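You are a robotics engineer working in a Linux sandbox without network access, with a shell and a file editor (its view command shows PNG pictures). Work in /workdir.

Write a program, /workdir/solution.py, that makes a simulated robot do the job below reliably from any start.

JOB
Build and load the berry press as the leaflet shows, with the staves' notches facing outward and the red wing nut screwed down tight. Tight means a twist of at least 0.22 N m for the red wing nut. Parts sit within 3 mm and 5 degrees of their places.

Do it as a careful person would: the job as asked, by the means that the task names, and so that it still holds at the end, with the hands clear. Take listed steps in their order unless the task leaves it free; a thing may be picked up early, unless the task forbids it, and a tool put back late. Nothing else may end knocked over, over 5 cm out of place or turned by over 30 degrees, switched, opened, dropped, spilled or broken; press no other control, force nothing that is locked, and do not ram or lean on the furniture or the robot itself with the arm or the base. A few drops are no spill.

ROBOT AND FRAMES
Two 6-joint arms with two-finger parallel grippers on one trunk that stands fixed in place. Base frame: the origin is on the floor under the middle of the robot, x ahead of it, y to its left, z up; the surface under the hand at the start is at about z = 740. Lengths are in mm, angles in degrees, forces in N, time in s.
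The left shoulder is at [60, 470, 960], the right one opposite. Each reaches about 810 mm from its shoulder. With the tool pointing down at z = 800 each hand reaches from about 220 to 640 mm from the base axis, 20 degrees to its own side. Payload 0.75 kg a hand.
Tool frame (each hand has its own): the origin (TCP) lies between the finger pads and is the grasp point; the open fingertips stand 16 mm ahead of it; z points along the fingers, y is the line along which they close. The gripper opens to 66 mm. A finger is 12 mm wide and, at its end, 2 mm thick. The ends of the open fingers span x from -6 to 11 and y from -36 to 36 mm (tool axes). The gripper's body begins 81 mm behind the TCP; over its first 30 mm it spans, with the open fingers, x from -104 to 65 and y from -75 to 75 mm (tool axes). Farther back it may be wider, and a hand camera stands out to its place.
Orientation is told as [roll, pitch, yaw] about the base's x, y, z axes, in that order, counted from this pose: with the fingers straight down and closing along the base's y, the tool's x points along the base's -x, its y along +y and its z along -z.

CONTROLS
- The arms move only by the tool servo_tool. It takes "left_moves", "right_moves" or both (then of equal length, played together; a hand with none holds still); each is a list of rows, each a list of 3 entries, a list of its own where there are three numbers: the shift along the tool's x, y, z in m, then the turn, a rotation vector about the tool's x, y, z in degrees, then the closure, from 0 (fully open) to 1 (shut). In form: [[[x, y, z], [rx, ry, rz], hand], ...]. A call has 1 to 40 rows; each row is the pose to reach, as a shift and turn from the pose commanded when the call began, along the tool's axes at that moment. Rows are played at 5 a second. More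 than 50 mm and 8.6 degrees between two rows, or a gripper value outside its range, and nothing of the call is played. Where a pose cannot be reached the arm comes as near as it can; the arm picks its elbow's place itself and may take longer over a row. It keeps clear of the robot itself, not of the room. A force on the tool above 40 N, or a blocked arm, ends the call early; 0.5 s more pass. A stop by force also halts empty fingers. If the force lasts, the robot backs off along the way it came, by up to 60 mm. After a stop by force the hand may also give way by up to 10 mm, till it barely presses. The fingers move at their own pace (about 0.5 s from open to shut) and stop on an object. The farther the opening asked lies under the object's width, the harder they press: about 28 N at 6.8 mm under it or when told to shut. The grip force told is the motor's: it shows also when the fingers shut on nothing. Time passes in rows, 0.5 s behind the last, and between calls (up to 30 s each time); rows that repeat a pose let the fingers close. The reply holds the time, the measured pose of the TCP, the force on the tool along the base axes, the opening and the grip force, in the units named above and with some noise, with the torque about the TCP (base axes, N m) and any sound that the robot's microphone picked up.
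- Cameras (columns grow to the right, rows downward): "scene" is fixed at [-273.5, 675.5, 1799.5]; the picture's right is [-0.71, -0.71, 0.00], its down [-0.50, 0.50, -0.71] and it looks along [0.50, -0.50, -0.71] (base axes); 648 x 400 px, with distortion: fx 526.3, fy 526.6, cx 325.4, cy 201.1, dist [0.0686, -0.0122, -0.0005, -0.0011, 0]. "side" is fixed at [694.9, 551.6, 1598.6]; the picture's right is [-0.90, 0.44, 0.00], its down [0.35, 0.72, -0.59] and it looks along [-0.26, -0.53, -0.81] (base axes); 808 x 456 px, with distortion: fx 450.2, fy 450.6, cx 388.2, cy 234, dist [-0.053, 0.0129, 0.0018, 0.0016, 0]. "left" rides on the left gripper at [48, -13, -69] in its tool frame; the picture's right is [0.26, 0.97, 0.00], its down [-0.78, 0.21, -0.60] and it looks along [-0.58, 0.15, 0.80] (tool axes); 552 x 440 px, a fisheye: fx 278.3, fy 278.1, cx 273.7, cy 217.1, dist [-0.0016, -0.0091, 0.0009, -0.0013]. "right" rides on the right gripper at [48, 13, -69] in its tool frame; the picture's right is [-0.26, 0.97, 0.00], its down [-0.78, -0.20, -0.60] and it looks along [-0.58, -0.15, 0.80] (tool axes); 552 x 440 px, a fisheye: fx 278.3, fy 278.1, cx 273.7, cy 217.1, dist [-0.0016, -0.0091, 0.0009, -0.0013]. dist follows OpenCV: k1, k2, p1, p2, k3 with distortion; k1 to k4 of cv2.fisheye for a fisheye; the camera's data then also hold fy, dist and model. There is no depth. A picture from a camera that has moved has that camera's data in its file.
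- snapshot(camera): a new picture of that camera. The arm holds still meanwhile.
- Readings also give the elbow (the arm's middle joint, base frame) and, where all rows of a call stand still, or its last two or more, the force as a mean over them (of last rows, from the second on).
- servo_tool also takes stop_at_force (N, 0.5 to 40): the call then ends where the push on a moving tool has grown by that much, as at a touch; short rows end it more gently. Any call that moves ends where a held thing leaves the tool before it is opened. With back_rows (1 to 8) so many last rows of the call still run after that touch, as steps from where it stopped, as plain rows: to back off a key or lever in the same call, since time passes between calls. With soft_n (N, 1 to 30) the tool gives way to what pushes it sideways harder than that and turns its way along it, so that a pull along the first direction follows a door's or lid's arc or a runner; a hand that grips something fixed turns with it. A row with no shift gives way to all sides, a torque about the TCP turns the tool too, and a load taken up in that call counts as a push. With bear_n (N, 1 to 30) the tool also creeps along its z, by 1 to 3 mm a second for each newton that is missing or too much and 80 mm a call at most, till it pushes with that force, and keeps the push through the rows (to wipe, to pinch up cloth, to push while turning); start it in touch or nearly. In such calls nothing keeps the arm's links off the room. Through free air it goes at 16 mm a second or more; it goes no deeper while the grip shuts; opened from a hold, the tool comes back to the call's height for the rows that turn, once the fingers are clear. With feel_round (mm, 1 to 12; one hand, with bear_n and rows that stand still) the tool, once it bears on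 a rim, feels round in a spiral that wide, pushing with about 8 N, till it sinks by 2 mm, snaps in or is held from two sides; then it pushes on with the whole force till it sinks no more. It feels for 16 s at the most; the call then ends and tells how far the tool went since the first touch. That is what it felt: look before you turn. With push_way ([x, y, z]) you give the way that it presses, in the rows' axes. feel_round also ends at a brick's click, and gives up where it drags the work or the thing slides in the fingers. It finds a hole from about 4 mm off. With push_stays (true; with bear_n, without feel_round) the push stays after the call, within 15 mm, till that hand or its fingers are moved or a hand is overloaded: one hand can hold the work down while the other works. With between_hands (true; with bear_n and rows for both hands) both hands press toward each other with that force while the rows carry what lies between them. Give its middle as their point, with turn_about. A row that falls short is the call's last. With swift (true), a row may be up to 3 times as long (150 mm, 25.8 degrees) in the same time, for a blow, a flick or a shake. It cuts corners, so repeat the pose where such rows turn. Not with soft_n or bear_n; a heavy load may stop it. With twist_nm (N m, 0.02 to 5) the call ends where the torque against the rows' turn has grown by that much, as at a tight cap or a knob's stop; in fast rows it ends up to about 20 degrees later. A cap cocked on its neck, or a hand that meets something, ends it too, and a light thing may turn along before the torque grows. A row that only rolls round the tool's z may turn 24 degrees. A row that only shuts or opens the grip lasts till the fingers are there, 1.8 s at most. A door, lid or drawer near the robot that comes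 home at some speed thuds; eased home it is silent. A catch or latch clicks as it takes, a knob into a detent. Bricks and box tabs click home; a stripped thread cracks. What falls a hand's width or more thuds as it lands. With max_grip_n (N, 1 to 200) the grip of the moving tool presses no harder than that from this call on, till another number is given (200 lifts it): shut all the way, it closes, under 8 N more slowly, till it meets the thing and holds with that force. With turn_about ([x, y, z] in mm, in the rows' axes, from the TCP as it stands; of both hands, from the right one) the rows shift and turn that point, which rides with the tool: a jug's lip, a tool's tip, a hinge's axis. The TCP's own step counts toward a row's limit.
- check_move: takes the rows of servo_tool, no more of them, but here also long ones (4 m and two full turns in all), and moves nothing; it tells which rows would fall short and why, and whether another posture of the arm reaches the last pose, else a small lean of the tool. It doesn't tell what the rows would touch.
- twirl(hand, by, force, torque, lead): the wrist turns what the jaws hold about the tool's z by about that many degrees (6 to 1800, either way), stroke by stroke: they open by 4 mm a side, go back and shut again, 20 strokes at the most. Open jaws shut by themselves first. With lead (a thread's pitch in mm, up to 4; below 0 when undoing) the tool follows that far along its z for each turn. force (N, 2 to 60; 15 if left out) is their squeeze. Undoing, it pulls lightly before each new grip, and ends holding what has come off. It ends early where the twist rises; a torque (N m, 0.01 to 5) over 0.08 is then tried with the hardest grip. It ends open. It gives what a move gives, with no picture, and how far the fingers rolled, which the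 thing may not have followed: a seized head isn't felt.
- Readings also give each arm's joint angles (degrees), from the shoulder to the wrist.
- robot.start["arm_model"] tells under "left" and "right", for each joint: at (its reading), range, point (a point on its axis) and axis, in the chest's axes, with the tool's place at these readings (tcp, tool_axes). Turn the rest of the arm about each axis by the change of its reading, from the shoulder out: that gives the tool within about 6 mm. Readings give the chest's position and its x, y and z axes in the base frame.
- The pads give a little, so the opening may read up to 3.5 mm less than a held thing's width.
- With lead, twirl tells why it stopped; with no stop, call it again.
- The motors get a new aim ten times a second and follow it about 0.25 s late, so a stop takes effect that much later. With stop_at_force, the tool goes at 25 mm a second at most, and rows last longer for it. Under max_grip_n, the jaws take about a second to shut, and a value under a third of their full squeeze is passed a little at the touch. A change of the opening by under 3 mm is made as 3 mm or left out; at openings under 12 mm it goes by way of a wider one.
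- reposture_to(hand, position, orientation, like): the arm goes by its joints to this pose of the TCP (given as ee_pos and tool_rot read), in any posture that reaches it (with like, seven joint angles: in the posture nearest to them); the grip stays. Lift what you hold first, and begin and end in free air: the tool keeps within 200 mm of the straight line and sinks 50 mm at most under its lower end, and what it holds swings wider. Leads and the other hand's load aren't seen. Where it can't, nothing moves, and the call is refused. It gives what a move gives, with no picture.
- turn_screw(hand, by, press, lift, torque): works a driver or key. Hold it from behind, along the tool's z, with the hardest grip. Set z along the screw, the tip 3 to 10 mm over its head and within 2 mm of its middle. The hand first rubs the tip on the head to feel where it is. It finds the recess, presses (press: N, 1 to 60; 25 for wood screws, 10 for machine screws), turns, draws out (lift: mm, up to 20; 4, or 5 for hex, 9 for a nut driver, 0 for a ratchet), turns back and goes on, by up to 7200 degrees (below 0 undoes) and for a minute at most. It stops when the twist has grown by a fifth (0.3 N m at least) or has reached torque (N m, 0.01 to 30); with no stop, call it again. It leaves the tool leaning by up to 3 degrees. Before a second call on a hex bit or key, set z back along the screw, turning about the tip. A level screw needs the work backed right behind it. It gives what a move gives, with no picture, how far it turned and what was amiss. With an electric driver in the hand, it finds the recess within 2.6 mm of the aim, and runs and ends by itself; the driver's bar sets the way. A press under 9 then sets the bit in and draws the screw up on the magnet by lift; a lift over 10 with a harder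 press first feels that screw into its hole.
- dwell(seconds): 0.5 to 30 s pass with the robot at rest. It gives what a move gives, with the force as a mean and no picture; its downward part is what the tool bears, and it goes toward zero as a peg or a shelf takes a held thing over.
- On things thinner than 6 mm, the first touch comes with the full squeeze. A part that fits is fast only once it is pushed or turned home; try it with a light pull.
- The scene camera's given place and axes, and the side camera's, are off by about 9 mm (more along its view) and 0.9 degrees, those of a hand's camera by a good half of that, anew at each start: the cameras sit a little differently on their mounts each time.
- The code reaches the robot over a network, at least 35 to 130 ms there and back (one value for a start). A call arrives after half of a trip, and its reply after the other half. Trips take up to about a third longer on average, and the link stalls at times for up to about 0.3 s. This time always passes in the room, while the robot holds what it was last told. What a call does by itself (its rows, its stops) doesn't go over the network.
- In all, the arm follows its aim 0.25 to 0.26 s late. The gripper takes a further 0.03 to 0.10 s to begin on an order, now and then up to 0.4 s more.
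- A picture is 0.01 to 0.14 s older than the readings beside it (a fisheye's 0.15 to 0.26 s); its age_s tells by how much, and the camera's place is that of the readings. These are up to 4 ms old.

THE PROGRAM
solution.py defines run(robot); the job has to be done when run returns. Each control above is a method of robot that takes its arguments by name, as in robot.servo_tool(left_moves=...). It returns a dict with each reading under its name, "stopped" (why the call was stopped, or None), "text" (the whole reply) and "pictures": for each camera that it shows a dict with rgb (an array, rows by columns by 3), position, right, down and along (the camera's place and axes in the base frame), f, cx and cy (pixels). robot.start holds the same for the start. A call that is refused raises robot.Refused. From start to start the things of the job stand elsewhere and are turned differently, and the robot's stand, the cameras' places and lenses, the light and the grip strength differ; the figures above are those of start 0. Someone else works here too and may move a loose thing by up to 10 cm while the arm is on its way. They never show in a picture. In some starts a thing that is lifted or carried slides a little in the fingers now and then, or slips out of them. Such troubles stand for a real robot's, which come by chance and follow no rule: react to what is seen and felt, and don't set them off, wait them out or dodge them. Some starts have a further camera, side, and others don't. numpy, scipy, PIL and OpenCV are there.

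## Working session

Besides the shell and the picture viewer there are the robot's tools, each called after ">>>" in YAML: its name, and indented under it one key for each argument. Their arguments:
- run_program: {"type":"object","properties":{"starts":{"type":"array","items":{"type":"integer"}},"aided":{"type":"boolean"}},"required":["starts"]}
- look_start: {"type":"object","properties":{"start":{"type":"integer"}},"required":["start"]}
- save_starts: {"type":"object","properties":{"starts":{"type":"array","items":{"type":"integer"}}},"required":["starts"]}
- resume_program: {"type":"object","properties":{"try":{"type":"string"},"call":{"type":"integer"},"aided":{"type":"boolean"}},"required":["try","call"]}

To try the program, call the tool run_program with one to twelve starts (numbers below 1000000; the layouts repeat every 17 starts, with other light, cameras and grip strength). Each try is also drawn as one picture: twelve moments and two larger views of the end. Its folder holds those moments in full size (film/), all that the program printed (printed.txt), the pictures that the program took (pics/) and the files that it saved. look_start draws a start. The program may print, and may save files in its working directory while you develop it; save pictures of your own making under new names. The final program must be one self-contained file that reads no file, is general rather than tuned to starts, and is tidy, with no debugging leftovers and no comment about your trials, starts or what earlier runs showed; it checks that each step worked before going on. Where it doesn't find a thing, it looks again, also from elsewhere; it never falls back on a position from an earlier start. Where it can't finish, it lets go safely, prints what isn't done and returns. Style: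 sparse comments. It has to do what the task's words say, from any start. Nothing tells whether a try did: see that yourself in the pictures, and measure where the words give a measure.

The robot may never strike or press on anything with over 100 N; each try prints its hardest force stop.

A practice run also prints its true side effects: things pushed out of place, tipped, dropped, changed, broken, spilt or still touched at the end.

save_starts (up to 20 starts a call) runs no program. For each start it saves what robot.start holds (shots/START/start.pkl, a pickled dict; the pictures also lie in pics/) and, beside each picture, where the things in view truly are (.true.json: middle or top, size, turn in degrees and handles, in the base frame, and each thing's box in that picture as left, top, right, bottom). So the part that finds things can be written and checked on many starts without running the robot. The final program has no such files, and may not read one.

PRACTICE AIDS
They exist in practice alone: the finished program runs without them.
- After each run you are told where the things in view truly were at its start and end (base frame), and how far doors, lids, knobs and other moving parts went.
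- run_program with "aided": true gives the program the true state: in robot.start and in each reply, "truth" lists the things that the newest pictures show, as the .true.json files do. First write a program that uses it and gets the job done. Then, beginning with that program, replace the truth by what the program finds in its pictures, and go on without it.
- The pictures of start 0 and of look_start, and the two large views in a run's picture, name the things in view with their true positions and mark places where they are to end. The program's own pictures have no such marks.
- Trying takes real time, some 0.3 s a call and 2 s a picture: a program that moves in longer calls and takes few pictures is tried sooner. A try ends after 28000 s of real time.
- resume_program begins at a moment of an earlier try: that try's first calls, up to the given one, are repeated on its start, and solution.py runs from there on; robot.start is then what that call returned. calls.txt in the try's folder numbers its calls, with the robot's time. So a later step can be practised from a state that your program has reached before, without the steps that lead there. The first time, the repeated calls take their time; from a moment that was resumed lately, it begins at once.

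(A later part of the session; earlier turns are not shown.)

```bash
cd /workdir && cat src/38_calib.py src/39_seek.py src/40_arm.py
```

```text
def sight_base(view, tool_sigma, facing=None):
    """The best match of the base in a view, as (merit, pose), or None; the view's tool pose is left as it was."""
    tool, best = view.tool, None
    yaws, turns = (range(0, 120, 12), (0, 120, 240)) if facing is None else ([facing], [0])
    for p, _, scale in blobs(view, 'green', TABLE + FLOOR, 7000):
        found = hunt(view, PRESS[:1], [pose(p[0], p[1], TABLE, yaw) for yaw in yaws], 40 / scale)
        found = found and hunt(view, PRESS[:1], [found[0][1] @ pose(yaw=yaw) for yaw in span(12, 4)], 12 / scale)
        for yaw in turns if found and found[0][0] > 0.1 else ():
            body = Body(PRESS, found[0][1] @ pose(yaw=yaw), (12, 12, 0, 0, 0, 3))
            fit(view, [body], tool_sigma, reach=16)
            view.tool = tool
            if body.score > 0.55 and (best is None or body.score > best[1].score):
                best = (found[0][0] * body.score, body)
    return best and (best[0], best[1].T)


def calibrate(views):
    """The base's pose and both arms' joint offsets that agree with the survey's pictures."""
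    loose = (10, 10, 10, 2.5, 2.5, 2.5)
    sightings = [(view, *found) for view in views for found in [sight_base(view, loose)] if found]
    if not sightings:
        return None, None

    def backing(T):
        return [(view, merit, S) for view, merit, S in sightings
                if norm(S[:3, 3] - T[:3, 3]) < 120 and abs(wrap(yaw_of(S) - yaw_of(T))) < 17]
    sightings = max((backing(T) for _, _, T in sightings), key=lambda group: sum(merit for _, merit, _ in group))
    seen = []
    for view, _, T in sightings:
        fit(view, [Body(PRESS, T)], loose, reach=12)
        scatter = 9 * np.linalg.inv(view.knowledge) + np.diag([2, 2, 2, 0.4, 0.4, 0.4]) ** 2
        seen.append((view, inv(T) @ view.tool, np.linalg.cholesky(np.linalg.inv(scatter)).T))

    def unpack(x):
        return pose(x[0], x[1], TABLE, x[2]), dict(zip(SHOULDER, x[3:].reshape(2, 6)))

    def misses(x):
        base, offsets = unpack(x)
        return np.concatenate([weight @ change(forward(view.side, view.q + offsets[view.side]), base @ tool)
                               for view, tool, weight in seen] + [x[3:] / 2])
    T = sightings[0][2]
    return unpack(least_squares(misses, np.r_[T[:2, 3], yaw_of(T), np.zeros(12)], loss='soft_l1', f_scale=2).x)


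# ---------------------------------------------------------------- fallen parts

class Witness:
    """A view, with the odds of each pixel for a lost part's colour and its distance to the things that are known."""

    def __init__(self, view, colour, known):
        self.view, self.eye = view, view.camera[:3, 3]
        mask, clear = (cv2.pyrDown(image) for image in (view.mask(colour), view.clear()))
        pixels = 2 * np.dstack(np.meshgrid(*map(np.arange, mask.shape[::-1])))
        labels = np.clip(view.on_level(pixels, TABLE)[:, 0] // 12, 0, 79).astype(int).reshape(mask.shape)  # strips along the grain
        self.depth = np.full(mask.shape, 2000, np.float32)
        for i, P in enumerate(known, 80):
            uv, layer = view.project(P), np.full_like(self.depth, 2000)
            shown = view.lens.inside(uv, 1)
            np.minimum.at(layer, tuple(np.round(uv[shown, ::-1] / 2).astype(int).T), np.linalg.norm(P[shown] - self.eye, axis=1))
            layer = cv2.erode(layer, np.ones((3, 3)))
            labels[layer < self.depth] = i
            self.depth = np.minimum(self.depth, layer)
        usual = np.bincount(labels.ravel(), (mask * clear).ravel()) / (np.bincount(labels.ravel(), clear.ravel()) + 1)
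        usual = cv2.dilate(np.minimum(usual, 0.85)[labels], np.ones((3, 3)))
        self.odds = np.pad(((2 * mask - usual - 0.85) * (0.85 - usual) * clear)[1:-1, 1:-1], 1).astype(np.float32)

    def tells(self, X):
        uv = self.view.project(X) / 2
        return sample(self.odds, uv) * (np.linalg.norm(X - self.eye, axis=-1) < sample(self.depth, uv) + 6)


def leads(witnesses, places, radius):
    """Places round which the views show unexplained colour, the likeliest first; `places` is a grid in x, y and z."""
    odds = np.array([witness.tells(places) for witness in witnesses])
    votes = np.maximum(np.maximum(odds, 0.5 * odds).sum(0).max(2), 0)
    votes = cv2.GaussianBlur(votes, (0, 0), radius / 18)
    while votes.max() > 0.04:
        p = places[np.unravel_index(votes.argmax(), votes.shape)][0]
        votes[np.linalg.norm(places[:, :, 0, :2] - p[:2], axis=2) < 60] = 0
        yield p


class Search:
    """A random search for the poses at which a part best fills the patches of its colour. Poses are of its middle."""

    def __init__(self, kind, witnesses, relief):
        self.witnesses, self.relief, self.random = witnesses, relief, np.random.default_rng(0)
        skin = kind.shape.skin(1.5) - kind.middle
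        self.P = skin[::len(skin) // 200]
        near = skin[cKDTree(skin).query(self.P, 12)[1]]
        self.normals = np.linalg.svd(near - near.mean(1, keepdims=True))[2][:, 2]

    def score(self, poses):
        turns = poses[:, :3, :3].transpose(0, 2, 1).astype(np.float32)
        X, normals = np.float32(self.P @ turns + poses[:, None, :3, 3]), np.float32(self.normals @ turns)
        gain = size = 0
        for witness in self.witnesses:
            ray = np.float32(witness.eye) - X
            area = np.abs((normals * ray).sum(2)) / np.linalg.norm(ray, axis=2) ** 3
            gain, size = gain + (area * witness.tells(X)).sum(1), size + area.sum(1)
        ground = np.maximum(self.relief.levels[2][self.relief.cells(X.reshape(-1, 3))], TABLE).reshape(len(X), -1)
        astray = np.maximum(TABLE - 2 - X[..., 2].min(1), 0) + np.maximum((X[..., 2] - ground).min(1) - 4, 0)
        return gain - 0.015 * size * astray, gain / size

    def climb(self, poses, counts, steps):
        for count, step in zip(counts, steps):
            poses = poses[np.argsort(-self.score(poses)[0])[:count]] if count < len(poses) else poses
            D = self.random.normal(size=(len(poses), 10, 6)) * step * (np.arange(10) > 0)[:, None]
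            tried = np.repeat(poses, 10, 0)
            tried[:, :3, :3] = Rotation.from_rotvec(2.5 * D[..., 3:].reshape(-1, 3), degrees=True).as_matrix() @ tried[:, :3, :3]
            tried[:, :3, 3] += D[..., :3].reshape(-1, 3)
            poses = tried[10 * np.arange(len(poses)) + self.score(tried)[0].reshape(-1, 10).argmax(1)]
        return poses[np.argsort(-self.score(poses)[0])]

    def best(self, places):
        """The best pose that has its middle near one of the places."""
        weight = np.maximum(sum(witness.tells(places) for witness in self.witnesses), 0) ** 2 + 1e-9
        poses = np.tile(np.eye(4), (2000, 1, 1))
        poses[:, :3, :3] = Rotation.from_quat(self.random.normal(size=(2000, 4))).as_matrix()
        poses[:, :3, 3] = self.random.choice(places, 2000, p=weight / weight.sum(dtype=float))
        return self.climb(poses, np.geomspace(160, 6, 12).astype(int), np.geomspace(7, 2, 12))[0]

    def variants(self, T):
        """The best poses among those that differ from one by quarter turns."""
        poses = np.array([T @ turn(way) for way in Rotation.create_group('O').as_rotvec(degrees=True)])
        kept = []
        for T in self.climb(poses, [24] * 8 + [16] * 10, np.geomspace(5, 0.8, 18)):
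            kept += [T] * all(gap(T, other)[1] > 30 for other in kept)
        return kept[:9]


# ---------------------------------------------------------------- arms

OPEN = 66.0
SAG = np.array([0, 1.05, 0.55, 0, 0, 0])
FRICTION = np.array([0.12, 0.75, 0.4, 0.15, 0.15, 0.15])
MOUNTS = {'left': motion(np.array([47.7, -12.55, -69.1, -31.169, -23.951, 72.437])),
          'right': motion(np.array([47.4, 12.55, -69.85, -25.687, -33.353, 100.797]))}
LIMITS = np.array([[-174, -103, 3, -174, 1, -174], [174, 69, 177, 174, 124, 174]])
FAST, CARRY, SLOW, CREEP = (46, 8.2), (28, 7), (12, 4), (4, 2)


class Slipped(Exception):
    """A move was cut short, or a part left the fingers."""


class Arm:
    """One arm. Poses are true ones: the joints' offsets, sag and friction are allowed for here."""

    def __init__(self, robot, side):
        self.robot, self.side = robot, side
        self.mount, self.white = MOUNTS[side], np.zeros(3)
        self.offset = self.bias = self.way = np.zeros(6)
        self.sag, self.closure, self.command, self.synced = SAG, 0.0, None, False
        self.held = self.grasp = self.grip = self.girth = None
        self.note(robot.start)
        self.command = self.q

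    def note(self, reply):
        T = np.eye(4)
        T[:3, :3] = Rotation.from_euler('xyz', reply[self.side + '_tool_rot'], degrees=True).as_matrix()
        T[:3, 3] = reply[self.side + '_ee_pos']
        self.reply, self.q = reply, joints(self.side, T @ DOWN)
        self.width, self.squeeze = reply[self.side + '_gripper_width'], reply[self.side + '_grasp_force']
        self.force = np.array(reply[self.side + '_force'])

    @property
    def tool(self):
        return forward(self.side, self.q + self.offset)

    @property
    def askew(self):
        return gap(inv(self.grasp.T), self.grip)[1] > 12

    def sync(self):
        """Makes the commanded pose a known one."""
        T = forward(self.side, self.q - SAG) @ DOWN
        try:
            self.note(self.robot.reposture_to(hand=self.side, position=T[:3, 3].tolist(),
                                              orientation=Rotation.from_matrix(T[:3, :3]).as_euler('xyz', degrees=True).tolist()))
        except self.robot.Refused:
            return
        self.command, self.synced = joints(self.side, T @ DOWN), True

    def play(self, rows, command, **options):
        self.note(self.robot.servo_tool(**{self.side + '_moves': rows}, **options))
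        self.command = command
        if self.reply['stopped']:
            log('STOPPED', self.reply['stopped'])  #D
            why, self.command, self.synced = self.reply['stopped'], self.q - SAG / 2, False
            self.sag, self.way = SAG, np.zeros(6)
            raise Slipped(why)
        if 'out of reach' in self.reply['text']:
            log('SHORT', [l[:170] for l in self.reply['text'].split('\n') if 'out of reach' in l])  #D
            short = gap(forward(self.side, command + SAG), forward(self.side, self.q))[0]
            self.command, self.sag, self.way = self.q - SAG / 2, SAG, np.zeros(6)
            self.sync()
            if short > 14:
                raise Slipped('out of reach')

    def send(self, commands, **options):
        """Plays joint commands as rows, in as few calls as may be."""
        while commands:
            poses = [forward(self.side, q) for q in [self.command] + commands[:40]]
            n = (np.cumsum([gap(a, b)[1] for a, b in zip(poses, poses[1:])]) < 176).sum()
            steps = [offset(inv(poses[0]) @ T) for T in poses[1:n + 1]]
            self.play([[(d[:3] / 1000).tolist(), d[3:].tolist(), self.closure] for d in steps], commands[n - 1], **options)
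            commands = commands[n:]

    def roll(self, angle, pace, **options):
        calls = int(abs(angle) / min(39 * pace, 190)) + 1
        rows = [[[0, 0, 0], [0, 0, float(a)], self.closure] for a in np.linspace(0, angle / calls, int(abs(angle) / calls / pace) + 2)[1:]]
        for _ in range(calls):
            self.play(rows, self.command + [0, 0, 0, 0, 0, angle / calls], **options)

    def rows(self, path, pace):
        """Commands, a row apart, along a path of true joint angles; friction is led by its width."""
        q, line = self.q, [self.command]
        for goal in np.asarray(path) - self.offset:
            self.way = np.where(np.abs(goal - q) > 0.04, np.sign(goal - q), self.way)
            q = np.where(np.abs(goal - q) > 0.04, goal, q)
            end = np.clip(q - self.sag + FRICTION * self.way, *LIMITS)
            line.extend(np.linspace(line[-1], end, int(np.abs(end - line[-1]).max() / 3) + 2)[1:])
        poses = [forward(self.side, q) for q in line]
        length = np.cumsum([0] + [max(np.divide(gap(a, b), pace)) + 1e-6 for a, b in zip(poses, poses[1:])])
        marks = np.linspace(0, length[-1], int(length[-1]) + 2)[1:]
        return list(np.transpose([np.interp(marks, length, column) for column in np.transpose(line)]))

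    def follow(self, path, pace=SLOW, rest=2, **options):
        rows = self.rows(path, pace)
        self.send(rows + rows[-1:] * rest, **options)
        sag = np.clip(self.q - self.command + FRICTION * self.way, SAG - 0.6, SAG + 0.6)
        self.sag = self.sag + (sag - self.sag) * [0.5, 1, 1, 0.3, 0.3, 0.3]

    def line(self, goal, start=None):
        """Joint angles along a straight move of the tool."""
        start = self.tool if start is None else start
        d = change(start, goal)
        steps = np.linspace(0, 1, int(norm(d[:3]) / 12) + 2)[1:]
        return [joints(self.side, shifted(pose(*start[:3, 3]) @ turn(d[3:] * s) @ pose(*-start[:3, 3]) @ start, d[:3] * s))
                for s in steps]

    def move(self, goal, pace=SLOW, **options):
        self.follow(self.line(goal), pace, **options)

    def miss(self, goal, point):
        return np.r_[apply(goal, point) - apply(self.tool, point), change(self.tool, goal)[3:]]

    def settle(self, goal, point=np.zeros(3), within=0.5):
        """Brings a point that rides with the tool to its place."""
        for _ in range(3):
            d = self.miss(goal, point)
            if norm(d[:2]) < 3.5 and abs(d[2]) < 2 and norm(d[3:5]) < 1.2:
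                break
            self.move(goal)
        self.steer(goal, point, within)

    def steer(self, goal, point, within):
        """Takes out what the point is off sideways, by the wrist, which has the least friction."""
        for _ in range(4):
            d = self.miss(goal, point)
            if norm(d[:2]) < within and abs(d[5]) < 0.8:
                break
            J = jacobian(self.side, self.q + self.offset)
            J[:3] += np.cross(np.radians(J[3:].T), self.tool[:3, :3] @ point).T
            weight = np.array([3, 3, 0.2, 0.3, 0.3, 1])
            dq = np.linalg.lstsq(J[:, 3:] * weight[:, None], d * weight, rcond=None)[0]
            self.way = self.way * [0, 0, 0, 1, 1, 1]
            self.follow([self.q + self.offset + np.r_[0, 0, 0, np.clip(dq, -2, 2)]], rest=1)
        log('settled', self.miss(goal, point))  #D

    def ease(self):
        """Takes the strain off the joints, where the hand is."""
        self.sag, self.way = SAG, np.zeros(6)
        self.send(self.rows([self.q + self.offset], SLOW))

    def open(self, width=OPEN):
        self.held, self.closure = None, 1 - min(width, OPEN) / OPEN
        for _ in range(3):
            try:
                return self.send([self.command] * 3, max_grip_n=200)
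            except Slipped:
                self.sync()

    def close(self, force):
        self.closure = 1.0
        self.send([self.command] * 3, max_grip_n=force)

    def picture(self):
        return self.robot.snapshot(camera=self.side)['pictures'][self.side]

    def view(self, pic=None, q=None, width=None):
        q = self.q if q is None else q
        view = View(pic or self.picture(), forward(self.side, q + self.offset), self.mount, self.white,
                    fingers(width or self.width, held=True, seen=0))
        view.side, view.q = self.side, q
        return view

    def adopt(self, view):
        """Takes the tool pose that a fit has found."""
        self.offset = joints(self.side, view.tool) - view.q

    def tune_camera(self, shots):
        """The table's colour, and the camera's place as the open fingers show it."""
        grid = np.mgrid[60:500:6, 20:200:6].reshape(2, -1).T
        samples = []
        for pic, q in shots:
            view = self.view(pic, q)
            P = view.on_level(grid, TABLE)
            u, v = grid[view.lens.inside(grid) & (P[:, 0] > 300) & (P[:, 0] < 620) & (np.abs(P[:, 1]) < 560)].T
            samples.append(np.log(pic['rgb'][v, u] + 10.0))
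        self.white = np.median(np.vstack(samples), 0)
        mean = dict(shots[0][0], rgb=np.mean([pic['rgb'] for pic, _ in shots], 0))
        fits = []
        for depth in (0, -6, 6):
            view, pair = View(mean, np.eye(4), MOUNTS[self.side] @ pose(z=depth), self.white), fingers(self.width)
            fit(view, pair, (4, 4, 4, 0.35, 0.35, 0.35), reach=36)
            fits.append((min(finger.score for finger in pair), view.camera))
        self.mount = max(fits, key=lambda f: f[0])[1]
        log(self.side, 'mount', change(MOUNTS[self.side], self.mount), [round(f[0], 2) for f in fits])  #D
```

```bash
cd /workdir && cat src/45_plan.py
```

```text
# ---------------------------------------------------------------- planning

class Grasp:
    """The tool's pose on a part, with the fingertip pads at a point of it. The open fingers come in at `entry`."""

    def __init__(self, point, yaw, tilt, width, slack=12.0, cost=0.0, pad=(4, 0, 8), aside=(0, 0, 0), roll=0, skew=0 * EX):
        self.pads = pose(*pad) @ DOWN @ turn(EY * -tilt)
        self.T = pose(*point, yaw) @ turn(EX * roll) @ inv(self.pads)
        self.entry = pose(*aside) @ self.T @ pose(*pad) @ turn(skew) @ inv(pose(*pad))
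        self.width, self.opening, self.cost = width, min(width + slack, OPEN), cost

    def fouls(self, kind):
        """Whether the part would meet the hand anywhere but at the pads."""
        x, y, z = apply(inv(self.T), kind.shape.skin(4)).T
        return ((z < -55) | ((z < 18) & (abs(x - 2) < 13 - 0.3 * z) & (abs(y) > self.width / 2 + 2))).any()


def pinches(kind, across, width, sites, depths, skews=()):
    """Grasps from all round a closing axis, the fingertips that far past points of a part; closing turns it out of a skew."""
    yaw, roll = {'x': (90, 0), 'y': (0, 0), 'z': (0, 90)}[across]
    grasps = []
    for site, depth, flip, tilt in product(sites, depths, (0, 180), range(0, 360, 15)):
        cost = norm(site - kind.middle) / 30 + (max(depths) - depth) / 6
        ways = [Grasp(site, yaw, tilt, width, 9 + min(norm(skew) / 2, 9), cost + norm(skew) / 8, (4, 0, 16 - depth), roll=roll + flip, skew=skew)
                for skew in (0 * EX, *skews)]
        grasps += ways * (not ways[0].fouls(kind))
    return grasps


TILTS = (0, 12, -12, 24, -24, 35, -35, 40, -40, 45, -45)
GRASPS = {
    STAVE: [Grasp((0, -2.7, 87.5), yaw, tilt, 8.6, 5.5, aside=(0, -1, 0)) for yaw in (0, 180) for tilt in TILTS]
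    + [Grasp((0, y, z), yaw, tilt, 29, 7, 1.0) for y, z in ((-2, 88), (0, 83)) for yaw in (90, 270) for tilt in TILTS],
    BAG: [Grasp((x, -0.5 - x * x / 400, z), yaw, tilt, 36.5 - x * x / 200, 8, (x / 14) ** 2 + (z - 44) / 10)
          for x in (0, 19, -19, 24, -24) for z in (44, 50) for yaw in (0, 180) for tilt in TILTS],
    HOOP: [Grasp(polar(a, r, 11.5), a + yaw, tilt, width, 8, cost) for yaw in (90, 270) for tilt in TILTS[:5]
           for a, r, width, cost in [(0, 79.2, 24.5, 0)] + [(a, 70, 6, 1) for a in (36, 72, 108, 144)]]
    + [Grasp((84, 0, 11), yaw, tilt, 21, 10, 6) for yaw in (0, 180) for tilt in TILTS],
    BOARD: [Grasp((0, 1.5, 31), yaw, tilt, 15, 9) for yaw in range(0, 360, 30) for tilt in TILTS],
    BLOCK: [Grasp((0, 0, 26), 0, tilt, 56) for tilt in TILTS]
    + [Grasp((0, y, 26), 90, tilt, 24, 9, abs(y) / 20) for y in (0, 14, -14) for tilt in TILTS],
    PLATE: [Grasp((0, 0, 16), 0, tilt, 31.6, 16) for tilt in TILTS],
    NUT: [Grasp((0, 0, 15), 0, tilt, 33.2, 16) for tilt in TILTS]
    + [Grasp((0, 0, 16), yaw, tilt, 33.2, 16, 1.0) for yaw in (30, -30) for tilt in TILTS[:7]],
}
SKEWS = (20 * EX, -20 * EX, 20 * EZ, -20 * EZ)
STAVE_SITES, BLOCK_SITES = [(0, 0, z) for z in (14, 32, 50, 68)], [(0, 0, 18), (0, 15, 18)]
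RIGHTING = {
    BAG: pinches(BAG, 'z', 62, [(x, -abs(x) / 6, 31) for x in (0, 22, -22)], [-5, 4]) + pinches(BAG, 'y', 37, [(0, 0, 31)], [-8, 4], SKEWS),
    STAVE: pinches(STAVE, 'x', 29, STAVE_SITES, [0, 3], SKEWS) + pinches(STAVE, 'y', 14, STAVE_SITES, [-4, 3], SKEWS),
    HOOP: [],
    BOARD: pinches(BOARD, 'z', 13.7, [polar(a, 45, 6.9) - 26.5 * EY for a in range(15, 166, 25)], [8], SKEWS[:2])
    + pinches(BOARD, 'y', 45.5, [(0, 3.8, 6.9)], [4]),
    BLOCK: pinches(BLOCK, 'x', 23, BLOCK_SITES, [-3, 3], SKEWS) + pinches(BLOCK, 'z', 35, BLOCK_SITES, [-3, 3], SKEWS)
    + pinches(BLOCK, 'y', 56, BLOCK_SITES[:1], [-3, 3]),
    PLATE: pinches(PLATE, 'z', 5.5, [(0, 30, 2.7)], [6], (40 * EX, -40 * EX)),
    NUT: pinches(NUT, 'y', 33.2, [(0, 0, 12)], [8], SKEWS) + pinches(NUT, 'z', 24.8, [(0, 10, 12.4)], [8], SKEWS)
    + pinches(NUT, 'y', 10.6, [(30, 0, 16)], [6], SKEWS) + pinches(NUT, 'z', 19, [(27, 0, 15)], [3]),
}
TIPPING = {  # turns from which a part falls onto its foot
    BOARD: [a * EX for a in (30, 45, 55)],
    PLATE: [a * EX for a in (45, 55)],
    NUT: [a * EX for a in (36, -36, 42, -42)] + [a * EY for a in (40, -40, 60, -60, 76, -76)],
}
LYING = {  # turns at which it stays lying
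    STAVE: [90 * EX, -90 * EX, 90 * EY, -90 * EY],
    BOARD: [90 * EX, 127 * EX],
    BLOCK: [90 * EX, -90 * EX, 90 * EY, -90 * EY],
    PLATE: [180 * EX],
    NUT: [90 * EX, -90 * EX, 180 * EX],
}
BACK = 45.0

# A part is taken at `start` and set down at `goal`; `relay` is the pose and grasp at which the other hand takes it over.
Move = namedtuple('Move', 'thing arm grasp start goal seat relay', defaults=[None, None])


class Thing:
    def __init__(self, kind, T):
        self.kind, self.T, self.seat = kind, T, None
        self.amiss = self.jammed = self.shaken = False
        self.failures, self.drags = Counter(), 0

    @property
    def tumbled(self):
        return not self.seat and lean_of(self.T) > 2

    def points(self):
        return apply(self.T, self.kind.shape.skin(1.5))

    def distrust(self, side, grasp):
        """What earlier failures of this grasp and of ones like it add to its cost."""
        return sum(2 * n / (1 + sum(gap(other.entry, grasp.entry)) / 25) for (hand, other), n in self.failures.items() if hand == side)


class Relief:
    """The heights of all that stands on the table, widened by several margins."""

    CELL, CORNER, SIZE = 1.5, np.array([60.0, -900.0]), (600, 1200)
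    MARGINS = (1.5, 3, 4.5, 7.5, 12, 18)

    def __init__(self, points):
        heights = np.full(self.SIZE, TABLE - 20, np.float32)
        np.maximum.at(heights, self.cells(points), points[:, 2])
        discs = [cv2.getStructuringElement(cv2.MORPH_ELLIPSE, (int(2 * m / self.CELL) + 1,) * 2) for m in self.MARGINS]
        self.levels = [cv2.dilate(heights, disc) + m / 2 for m, disc in zip(self.MARGINS, discs)]

    def cells(self, P):
        return tuple(np.clip((P[:, :2] - self.CORNER) / self.CELL, 0, np.subtract(self.SIZE, 1)).astype(int).T)

    def drop(self, P):
        """How far the points can sink before they meet something."""
        return (P[:, 2] - np.maximum(self.levels[0][self.cells(P)], TABLE)).min()

    def crowd(self, P):
        """The share of the points that are in or near something."""
        return np.mean([P[:, 2] <= level[self.cells(P)] for level in self.levels])

    def room(self, P):
        """The widest margin that all the points keep."""
        cells, room = self.cells(P), 0.0
        for margin, level in zip(self.MARGINS, self.levels):
            if (P[:, 2] <= level[cells]).any():
                break
            room = margin
        return room


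def forearm(side, q):
    """Points along the underside of the forearm."""
    T = pose(*SHOULDER[side], q[0]) @ turn(EY * q[1]) @ pose(*UPPER) @ turn(EY * q[2])
    return apply(T, [(20, y, z) for y in (-20, 0, 20) for z in range(100, 320, 20)]) - 15 * EZ


def reachable(side, T, reach=REACH):
    w = wrist(side, T)
    if norm(w) > reach or norm(w[:2]) < 170 or w[0] < 70:
        return False
    q = joints(side, T)
    return abs(q[3]) < 80 and 15 < q[4] < 120 and abs(q[5]) < 166


def leeway(side, T):
    """How far the hand keeps from the platform that the arms stand on."""
    return (apply(T, hand_cloud(side, OPEN)[::4])[:, ::2] - PLATFORM).max(1).min()


def lean_to_reach(side, T, point):
    """The pose, tipped toward the shoulder about a point of the tool as far as the arm's length needs."""
    pivot, axis = pose(*apply(T, point)), unit(np.cross(wrist(side, T), EZ))
    for angle in np.arange(0, 40, 0.5):
        leaned = pivot @ turn(axis * angle) @ inv(pivot) @ T
        if norm(wrist(side, leaned)) <= REACH:
            break
    return leaned


def slant(side, T, opening):
    """What the hand's lean at a pose costs; inf if it lies too flat or meets the table."""
    lean = lean_of(T @ DOWN)
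    if lean > 65:
        return np.inf
    heights = hand_cloud(side, opening) @ T[2, :3] + T[2, 3] - TABLE
    return (lean / 30) ** 2 if heights.min() > 2 and heights[:len(HANDS[side].skin(7))].min() > 12 else np.inf


def rate(side, T, opening, relief, rise):
    """What it costs to have the fingers open at a pose, come there from behind and rise from there; inf if it can't be."""
    leaning, stretch = slant(side, T, opening), norm(wrist(side, shifted(T, rise * EZ)))
    if leaning == np.inf or stretch > REACH or not reachable(side, T) or not reachable(side, T @ pose(z=-BACK), REACH + BACK):
        return np.inf
    P, q = apply(T, hand_cloud(side, opening)), joints(side, T)
    room = relief.room(P)
    for back in (15, 30, BACK) if room and lean_of(T @ DOWN) > 1 else ():
        room = min(room, relief.room(P - back * T[:3, 2]))
    if not room:
        return np.inf
    overhead, free = relief.room(forearm(side, q)), min(leeway(side, T), leeway(side, T @ pose(z=-BACK)))
    if overhead < 7.5 or free < 0:
        return np.inf
    strain = max(0, stretch - 562) / 14 + (q[5] / 200) ** 2 + max(0, 30 - q[4]) / 10
    return 9 / room + leaning + strain + max(0, 20 - free) / 4 + (18 - overhead) / 2


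def station(side, kind, T, grasp, relief, rise, period=None):
    """The best way to hold a part at a pose, among those that its symmetry allows: cost and the part's pose."""
    poses = [T @ pose(yaw=a) for a in range(0, 360, period or kind.period)]
    return min(((rate(side, P @ grasp.T, grasp.opening, relief, rise), P) for P in poses), key=first)


def skewed(side, kind, T, grasp, relief, rise):
    """The best way to take a loose block askew, so that the closing fingers turn it square."""
    poses = [(abs(a) / 8, T @ pose(yaw=a + b)) for a in (15, -15, 28, -28) for b in (0, 180)]
    return min(((extra + rate(side, P @ grasp.T, OPEN, relief, rise), P) for extra, P in poses), key=first)


def route(side, start, goal, cloud, point, relief, lowest):
    """Joint angles from one tool pose up, over all that is in the way and down to another."""
    def raised(T, level):
        for _ in range(3):
            T = lean_to_reach(side, shifted(T, EZ * max(0, level - apply(T, cloud)[:, 2].min())), point)
        return T

    def column(T, level):
        low = apply(T, cloud)[:, 2].min()
        return [T] + [raised(T, z) for z in np.arange(level, low, -12)[::-1]]

    def free(T):
        return leeway(side, T) > 10 and relief.room(np.vstack([apply(T, cloud), forearm(side, joints(side, T))])) >= 12

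    def drawn_in(T):
        w = wrist(side, T) * [1, 1, 0]
        return shifted(T, unit(w) * min(0, 340 - norm(w)))

    for stops in ([start, goal], [start, drawn_in(start), drawn_in(goal), goal]):
        Q = [joints(side, T) for T in stops]
        Q = np.vstack([np.linspace(a, b, int(np.abs((b - a) * [3, 3, 3, 1, 1, 0.5]).max() / 6) + 2) for a, b in zip(Q, Q[1:])])
        line = [forward(side, q) for q in Q]
        levels = np.array([next((z for z in range(lowest, 1010, 22) if free(raised(T, z))), 1010) for T in line])
        if levels.max() < 1010:
            break
        log('NO FREE ROUTE', len(stops))  #D
    levels = maximum_filter1d(levels, 7)
    levels = np.minimum(np.maximum.accumulate(levels), np.maximum.accumulate(levels[::-1])[::-1])
    over = [raised(T, z) for T, z in zip(line, levels)]
    return [joints(side, T) for T in column(start, levels[0]) + over + column(goal, levels[-1])[::-1]]
```

```bash
cd /workdir && cat src/50_bench.py
```

```text
# ---------------------------------------------------------------- the bench

class Seat:
    """A place on the press: its pose on the base and the depth to which it holds a part.

    The part comes from `aside` to the `mouth` and goes down by `stages`; into a `narrow` one it creeps.
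    It slides home by itself from the height `fall`, and is in when it seems no higher than `proud`.
    Where the seat doesn't guide it, `play` is how far off it may end.
    """

    def __init__(self, kind, at, depth, stages, aside=(0, 0), mouth=(0, 0), narrow=False, fall=0.0, proud=4.0, play=None):
        self.kind, self.at, self.depth, self.stages = kind, at, depth, stages
        self.aside, self.mouth, self.narrow = pose(*aside), pose(*mouth), narrow
        self.fall, self.proud, self.play = fall, proud, play

    def error(self, T):
        """How far a part at this pose on the base is from its place, along and about the seat's axes."""
        T = inv(self.at) @ T
        spin = wrap(yaw_of(T), self.kind.period) * (self.kind not in (PLATE, NUT))
        return np.r_[apply(T, self.kind.middle) - self.kind.middle, lean_of(T), spin]

    def rejects(self, T):
        d = self.error(T)
        return bool(d[2] > self.proud or d[3] > 12 or (abs(d[4]) > 3.3 and self.kind is not STAVE) or (self.play and norm(d[:2]) > self.play))


LOAD, THREAD = FLOOR + 62, 195.0
SEATS = {
    BAG: [Seat(BAG, pose(yaw=a) @ pose(y=29.5, z=FLOOR), 17.5, [7.5], (0, 12), play=1.9) for a in (0, 180)],
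    STAVE: [Seat(STAVE, pose(yaw=a) @ pose(y=62.7, z=FLOOR), 17.5, [7.5], (0, 8), proud=8) for a in range(0, 360, 36)],
    HOOP: [Seat(HOOP, pose(z=FLOOR + 77), 18.5, [], fall=11, play=2.1)],
    BOARD: [Seat(BOARD, pose(yaw=a) @ pose(y=27.5, z=LOAD), 33, [29, 24, 18], (0, 12), (0, -1.6), narrow=True, play=2.2)
            for a in (0, 180)],
    BLOCK: [Seat(BLOCK, pose(yaw=a) @ pose(x=24, z=LOAD + 13.7), 27, [17, 6], (10, 0), (2, 0), play=2.0) for a in (0, 180)],
    PLATE: [Seat(PLATE, pose(z=LOAD + 49.7), SPINDLE_TOP - LOAD - 49.7, [49, 43, 30], narrow=True)],
    NUT: [Seat(NUT, pose(z=THREAD), SPINDLE_TOP - THREAD, [11], narrow=True, fall=3)],
}
SWEEPS = ([(-5, 250, -5), (25, 250, -5), (55, 270, -5), (55, 470, 8), (25, 470, 8), (-5, 470, 8)],
          [(-20, 380, 0), (10, 360, 0), (40, 360, 0), (70, 400, 0), (40, 520, 15), (10, 520, 15), (10, 210, -15), (40, 210, -15)])
ARM_DOUBT, TUMBLED = (4, 4, 3, 0.6, 0.6, 0.6), (6, 6, 6, 3, 3, 8)
PLAY = {BAG: (2, 1, 2.5, 1.5, 0.5, 5), HOOP: (2.5, 0.7, 2.5, 4, 5, 2.5)}


class Unfinished(Exception):
    pass


class Bench:
    """What is known of the table, and the ways to look at it and to move over it."""

    def __init__(self, robot):
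        self.arms = {side: Arm(robot, side) for side in SHOULDER}
        self.base = self.front = self.busy = None
        self.things, self.missing, self.fixtures, self.walls = [], [], [], np.zeros((0, 3))

    def of(self, kind):
        return [thing for thing in self.things if thing.kind is kind]

    def holder(self):
        return next((arm for arm in self.arms.values() if arm.held), None)

    def at_press(self, thing):
        return norm((apply(thing.T, thing.kind.middle) - self.base[:3, 3])[:2]) < 140

    def relief(self, *without):
        press = apply(self.base, np.vstack([BASE.skin(1.5), SPINDLE.skin(1.5), SPOUT.skin(1.5)]))
        loose = [thing.points() for thing in self.things + self.fixtures if thing not in without]
        return Relief(np.vstack([press, self.walls + 330 * EZ] + loose))

    @staticmethod
    def outlook(side, angle, radius, tilt, z=1030):
        angle *= -np.sign(SHOULDER[side][1])
        return pose(*(SHOULDER[side] + polar(angle, radius))[:2], z, angle) @ turn(EY * -tilt) @ DOWN

    def cloud(self, arm):
        """Points of the hand and its load in the tool's frame, and the lowest of them."""
        if arm.held:
            shape = arm.held.kind.shape
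            return np.vstack([hand_cloud(arm.side, round(arm.width)), apply(arm.grip, shape.skin(4))]), arm.grip[:3, 3]
        return hand_cloud(arm.side, round(arm.width)), np.array([4.0, 0, 16])

    def travel(self, arm, goal):
        if self.busy not in (None, arm):
            self.park(self.busy)
        self.busy = arm
        if not arm.synced:
            arm.sync()
        path = route(arm.side, arm.tool, goal, *self.cloud(arm), self.relief(arm.held), 780 if arm.held else 825)
        arm.sag = SAG
        arm.follow(path + np.linspace(0, arm.offset - arm.bias, len(path)), CARRY if arm.held else FAST)
        arm.offset = arm.bias
        log('arrived', change(goal, arm.tool))  #D

    def park(self, arm):
        self.busy = None
        goal = self.outlook(arm.side, -10, 260, 0, 1060)
        if self.base is None:
            arm.follow([joints(arm.side, goal)], FAST, 0)
        else:
            self.travel(arm, goal)
        self.busy = None

    def sweep(self, arm, goals):
        shots = []
        for goal in goals:
            if self.base is None:
                arm.follow([joints(arm.side, goal)], FAST)
            else:
                self.travel(arm, goal)
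            shots.append((arm.picture(), arm.q))
        self.park(arm)
        return shots

    def closeups(self, side):
        """Tool poses from which an arm sees the base from as near as it can."""
        for aslant in (-25, 25):
            yaw = heading(self.base[:3, 3] - SHOULDER[side]) + aslant
            reach = (self.base[:3, 3] - polar(yaw, 110) - SHOULDER[side]) * [1, 1, 0]
            p = SHOULDER[side] + unit(reach) * min(norm(reach), 590)
            yield lean_to_reach(side, pose(*p[:2], 985, yaw) @ DOWN, np.zeros(3))

    def tune_arms(self, shots):
        base, offsets = calibrate([arm.view(*shot) for arm in shots for shot in shots[arm]])
        if base is not None:
            self.base = base
            for arm in shots:
                arm.offset = arm.bias = offsets[arm.side]
            log('base', offset(base), offsets)  #D

    def survey(self):
        """Looks the table over, tunes cameras and arms on the base, and notes where the parts are."""
        for arm in self.arms.values():
            arm.sync()
            self.park(arm)
        shots = {arm: [] for arm in self.arms.values()}
        for places in SWEEPS:
            for arm in shots:
                shots[arm] += self.sweep(arm, [self.outlook(arm.side, *place) for place in places])
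                arm.tune_camera(shots[arm])
            self.tune_arms(shots)
            if self.base is None:
                continue
            for arm in shots:
                shots[arm] += self.sweep(arm, self.closeups(arm.side))
            self.tune_arms(shots)
            views = [arm.view(*shot) for arm in shots for shot in shots[arm]]
            self.front, self.walls, self.things, self.fixtures = table_front(views), walls(views), [], []
            log('front', self.front)  #D
            if min([self.gather(views, kind) for kind in (HOOP, STAVE, BAG, NUT, PLATE, BLOCK, BOARD)]) > 0.3:
                break
        if self.base is None:
            raise Unfinished('the press base was not found')
        for kind, seats in SEATS.items():
            while len(self.of(kind)) < len(seats):
                self.find(Thing(kind, self.base))

    def overlooks(self, p):
        """Arms and tool poses from which a point of the table and its surroundings can be seen."""
        side = min(SHOULDER, key=lambda side: norm(p - SHOULDER[side]))
        reach, inward = (p - SHOULDER[side])[:2], -np.sign(SHOULDER[side][1])
        for aslant, short in ((0, 70), (14, 130), (-14, 130), (0, 0)):
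            radius = np.clip(norm(reach) - short, 210, 470)
            tilt = np.clip((norm(reach) - short - radius) / 6, -15, 20)
            T = self.outlook(side, np.clip(inward * heading(reach) + aslant, -30, 70), radius, tilt)
            yield self.arms[side], T @ pose(yaw=2.2 * inward * aslant)

    def lose(self, thing):
        """Gives up a part's place. A stave is looked for later, when those in the rack no longer hide it."""
        log('LOST', thing.kind.name, thing.T[:3, 3])  #D
        self.things.remove(thing)
        hidden = any(norm((thing.T - t.T)[:2, 3]) < 130 for t in self.of(STAVE) if not t.seat and not t.tumbled)
        if thing.kind is STAVE and hidden and not self.at_press(thing):
            self.missing.append(thing)
        else:
            self.find(thing)

    def witness(self, arm, goal, colour):
        self.travel(arm, goal)
        if arm.width < OPEN - 4:
            arm.open()
        press = apply(self.base, np.vstack([BASE.skin(1.5), SPINDLE.skin(1.5)]))
        return Witness(arm.view(), colour, [press] + [t.points() for t in self.things + self.fixtures if t.kind is not HEAP])

    def places(self, p, reach):
        """A grid of points round a place, at several heights over what stands there."""
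        x, y = np.clip(p[0] + span(reach, 6), self.front - 30, 690), np.clip(p[1] + span(reach, 6), -700, 700)
        P, relief = np.stack(np.meshgrid(np.unique(x), np.unique(y), 0.0), -1), self.relief()
        ground = np.maximum(relief.levels[0][relief.cells(P.reshape(-1, 3))], TABLE).reshape(*P.shape[:3], 1)
        return P + (ground + np.array([[6], [18], [35], [60]])) * EZ

    def find(self, thing):
        """Looks for a part: first near the place where it was, then all over the table."""
        kind, p, witnesses, tried = thing.kind, thing.T[:3, 3], [], []
        near = list(self.overlooks(p))
        tours = [(near[:1], 0), (near[1:3], 170), (near[3:], 250)]
        tours += [([(arm, self.outlook(side, *place)) for place in sweep], 1200) for sweep in SWEEPS for side, arm in self.arms.items()]
        shaken, thing.shaken, thing.seat, thing.amiss = thing.shaken, True, None, False
        for tour, reach in tours:
            with self.avoiding(p):
                witnesses += [self.witness(arm, goal, kind.shape.colour) for arm, goal in tour]
            for witness in witnesses[-len(tour):]:
                witness.view.own += [Body(t.kind.parts, t.T, seen=0) for t in self.of(kind)]
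            bodies = [body for witness in witnesses[-len(tour):] for body in spot(witness.view, kind)]
            bodies = sorted((b for b in bodies if b.merit > 0.2 and self.vacant(b)), key=lambda b: -b.merit)
            log('search', *[(round(float(b.merit), 2), offset(b.T)[[0, 1, 2, 5]]) for b in bodies[:3]])  #D
            if bodies and bodies[0].merit > 0.3 and not shaken:
                thing.T = bodies[0].T
                return self.things.append(thing)
            hints = [b.T[:3, 3] for b in bodies[:1]] + list(leads(witnesses, self.places(p, reach), kind.radius)) if reach else []
            for hint in islice((h for h in hints if all(norm((h - old)[:2]) > 40 for old in tried)), 3):
                tried.append(hint)
                if self.study(thing, hint, [b.T for b in bodies]):
                    return self.things.append(thing)
        raise Unfinished('the ' + kind.name + ' was not found again')

    @contextmanager
    def avoiding(self, p):
        """Keeps the hands off a place where something may stand."""
        self.fixtures.append(Thing(HEAP, pose(p[0], p[1], TABLE)))
        try:
            yield
        finally:
            self.fixtures.pop()

    def vantages(self, p):
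        """An arm and tool poses from which it sees a point from near by and from several sides."""
        side, relief = min(SHOULDER, key=lambda side: norm(p - SHOULDER[side])), self.relief()
        goals = []
        for aslant in (-90, -45, 0, 45, 90):
            points = [np.array([-60, 0, height]) for height in (110, 150, 190)]
            ways = [lean_to_reach(side, pose(*p, heading(p - SHOULDER[side]) + aslant) @ pose(*point) @ DOWN, point) for point in points]
            goals += [T for T in ways if rate(side, T, OPEN, relief, 0) < np.inf and relief.room(apply(T, hand_cloud(side, OPEN))) > 7][:1]
        return self.arms[side], goals

    def study(self, thing, p, hunches):
        """Looks at a place from several sides for a part in any attitude; False if it isn't there."""
        kind, places, middle = thing.kind, self.places(p, max(42, thing.kind.radius)).reshape(-1, 3), pose(*thing.kind.middle)
        with self.avoiding(p):
            arm, goals = self.vantages(np.r_[p[:2], np.median(places[:, 2]) - 5])
            witnesses = [self.witness(arm, goal, ON_TABLE.get(kind.shape.colour, kind.shape.colour)) for goal in goals]
        if not witnesses:
            return False
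        search, fits = Search(kind, witnesses, self.relief()), []
        for T in search.variants(search.best(places)) + [T @ middle for T in hunches if norm((T[:3, 3] - p)[:2]) < 50][:2]:
            probe, scores = Thing(kind, T @ inv(middle)), []
            for witness in witnesses:
                body = self.look(arm, {probe: TUMBLED}, False, 12, copy(witness.view))[1][probe]
                scores.append((body.score, body.count))
                probe.T = body.T if body.score > 0.4 and body.count > 25 else probe.T
            scores, counts = np.transpose(scores)
            fits.append((np.average(scores, weights=counts), search.score((probe.T @ middle)[None])[1][0], counts.sum(), probe.T))
            log('  fit', *fits[-1][:3], T[:3, 3], T[2, :3], scores)  #D
        edges, colour, count, T = max(fits, key=lambda f: f[0] + 0.5 * f[1] + 0.04 * f[3][2, 2])
        log('study', kind.name, p, len(goals), edges, colour, count, apply(T, kind.middle), 'lean %.0f' % lean_of(T), true_pose(kind, T))  #D
        if edges < 0.4 or colour < max(0.025, 0.52 - edges) or count < 80 or apply(T, kind.middle)[0] > 700:
            return False
        thing.T = kind.settled(T)
        return True

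    def check_base(self, arm):
        view, bodies = self.look(arm, press=True, reach=20)
        if view.score > 0.5:
            arm.adopt(view)
        return view.score > 0.5

    def place_base(self, arm):
        """Measures where the base has been shifted to, and takes along what is seated on it; False if it isn't seen."""
        pic, steady, fits = arm.picture(), (1, 1, 3, 0.5, 0.5, 0.3), []
        found = sight_base(arm.view(pic), steady, yaw_of(self.base))
        load = [(t.kind.shape, inv(self.base) @ t.T) for t in self.things if t.seat]
        for spin in span(18, 9):
            view, body = arm.view(pic), Body(PRESS + load, (found[1] if found else self.base) @ pose(yaw=spin), (8, 8, 0, 0, 0, 3))
            fit(view, [body], steady, 24)
            fits.append((view, body))
        view, body = max(fits, key=lambda f: f[1].score)
        log('place base %.2f' % body.score, bool(found), change(self.base, body.T))  #D
        show(view, {'press': body})  #D
        if body.score < (0.42 if load else 0.63):
            return False
        for thing in self.things:
            thing.T = body.T @ inv(self.base) @ thing.T if thing.seat else thing.T
        self.base = body.T
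        arm.adopt(view)
        return True

    def find_base(self):
        for arm, goal in self.overlooks(self.base[:3, 3]):
            self.travel(arm, goal)
            if self.place_base(arm):
                return
        raise Unfinished('the press base was not found again')

    def vacant(self, body):
        """Whether a body that was seen can be a further part, going by the ones that are known."""
        kind, eye = body.kind, body.view.camera[:3, 3]
        p = apply(body.T, kind.middle)
        if any(np.linalg.norm((t.points() - p)[:, :2], axis=1).min() < 8 for t in self.things):
            return False
        known = [(t.kind.shape, t.T, 1) for t in self.things]
        explained = covered(eye, eye + 3 * (apply(body.T @ kind.parts[0][1], kind.shape.skin(6)) - eye), known).mean()
        return explained < 0.5 and norm((p - self.base[:3, 3])[:2]) > 80 and p[0] > self.front - 50

    def gather(self, views, kind):
        """Adds the missing parts of a kind that the views show; returns the least merit among them."""
        merits = [1.0]
        for group, fixture, shifts in ((STAVE_ROWS, RACK, span(88, 44)), (BAG_PAIR, TRAY, [0])):
            best = group.shape is kind.shape and not self.of(kind) and spot_group(views, group, shifts)
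            if best and best.merit > 0.2:
                facing = best.T @ pose(yaw=180 * (best.T[0, 1] > 0))
                self.things += [Thing(kind, facing @ at) for _, at in group.parts]
                self.fixtures.append(Thing(fixture, best.T))
                merits.append(best.merit)
                log('group', group.name, offset(best.T), best.merit)  #D
        if len(self.of(kind)) < len(SEATS[kind]):
            for body in sorted((body for view in views for body in spot(view, kind)), key=lambda b: -b.merit):
                if len(self.of(kind)) < len(SEATS[kind]) and body.merit > 0.2 and self.vacant(body):
                    self.things.append(Thing(kind, body.T))
                    merits.append(body.merit)
                    log('found', kind.name, offset(body.T), body.merit)  #D
        return min(merits) * (len(self.of(kind)) == len(SEATS[kind]))

    @staticmethod
    def feel_grip(arm, view):
        """Measures how the part sits in the fingers: much as before, unless the picture speaks against that."""
        play = np.array(PLAY.get(arm.held.kind, (2.5, 0.7, 2.5, 1.5, 5, 2.5)))
        droop, twist = (span(2 * s, 2) if s > 3 else [0] for s in play[3::2])
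        pitch = span(12, 1.5) if play[4] > 3 else [0]
        kept, slid = (Body(arm.held.kind.parts, arm.grip, share * play, held=True, pivot=arm.grasp.pads) for share in (0.25, 1))
        swing(view, slid, [span(6, 2), [0], span(6, 2), droop, pitch, twist])
        fit(view, [slid], reach=6)
        fit(view, [kept], reach=3)
        best = slid if slid.score > max(kept.score + 0.03, 0.32) else kept
        log('grip %.2f %.2f' % (kept.score, slid.score), best.d)  #D
        arm.grip = best.T

    def look(self, arm, doubts=None, press=False, reach=14, view=None):
        """Fits the press and the doubted things to a picture, and to a new one the held part; returns the view and the bodies."""
        fresh, view, doubts = not view, view or arm.view(), doubts or {}
        view.masks.update({colour: view.mask(shade) for colour, shade in (ON_PRESS if press or arm.held else ON_TABLE).items()})
        if arm.held and fresh:
            self.feel_grip(arm, view)
        bodies = {'press': Body(PRESS, self.base, seen=press)}
        for thing in dict.fromkeys([*self.things, *doubts]):
            if thing is arm.held:
                bodies[thing] = Body(thing.kind.parts, arm.grip, held=True)
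            elif norm(thing.T[:3, 3] - view.camera[:3, 3]) < 330 or thing in doubts:
                middle = pose(*apply(thing.T, thing.kind.middle), yaw_of(thing.T))
                bodies[thing] = Body(thing.kind.parts, thing.T, doubts.get(thing, 0), pivot=middle, seen=thing in doubts)
        fit(view, list(bodies.values()), ARM_DOUBT, reach)
        show(view, bodies)  #D
        return view, bodies

    def register(self, arm, doubts=None, reach=16):
        """Measures where the hand is over the press, searching round the expected place; False if the press isn't there."""
        views = [self.look(arm, doubts, True, reach)[0]]
        for shift in sorted(product(span(24, 12), span(24, 12), [0]), key=norm):
            if views[-1].score > 0.43:
                break
            view = arm.view(views[0].pic)
            view.tool = shifted(view.tool, shift)
            views.append(self.look(arm, doubts, True, 16, view)[0])
        views[0].score += 0.1
        view = max(views, key=lambda view: view.score)
        log('aim %.2f' % (view.score - 0.1 * (view is views[0])), 'TRIES %d' % len(views) if len(views) > 1 else '', change(arm.tool, view.tool))  #D
        if view.score > 0.33:
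            arm.adopt(view)
        return view.score > 0.33
```

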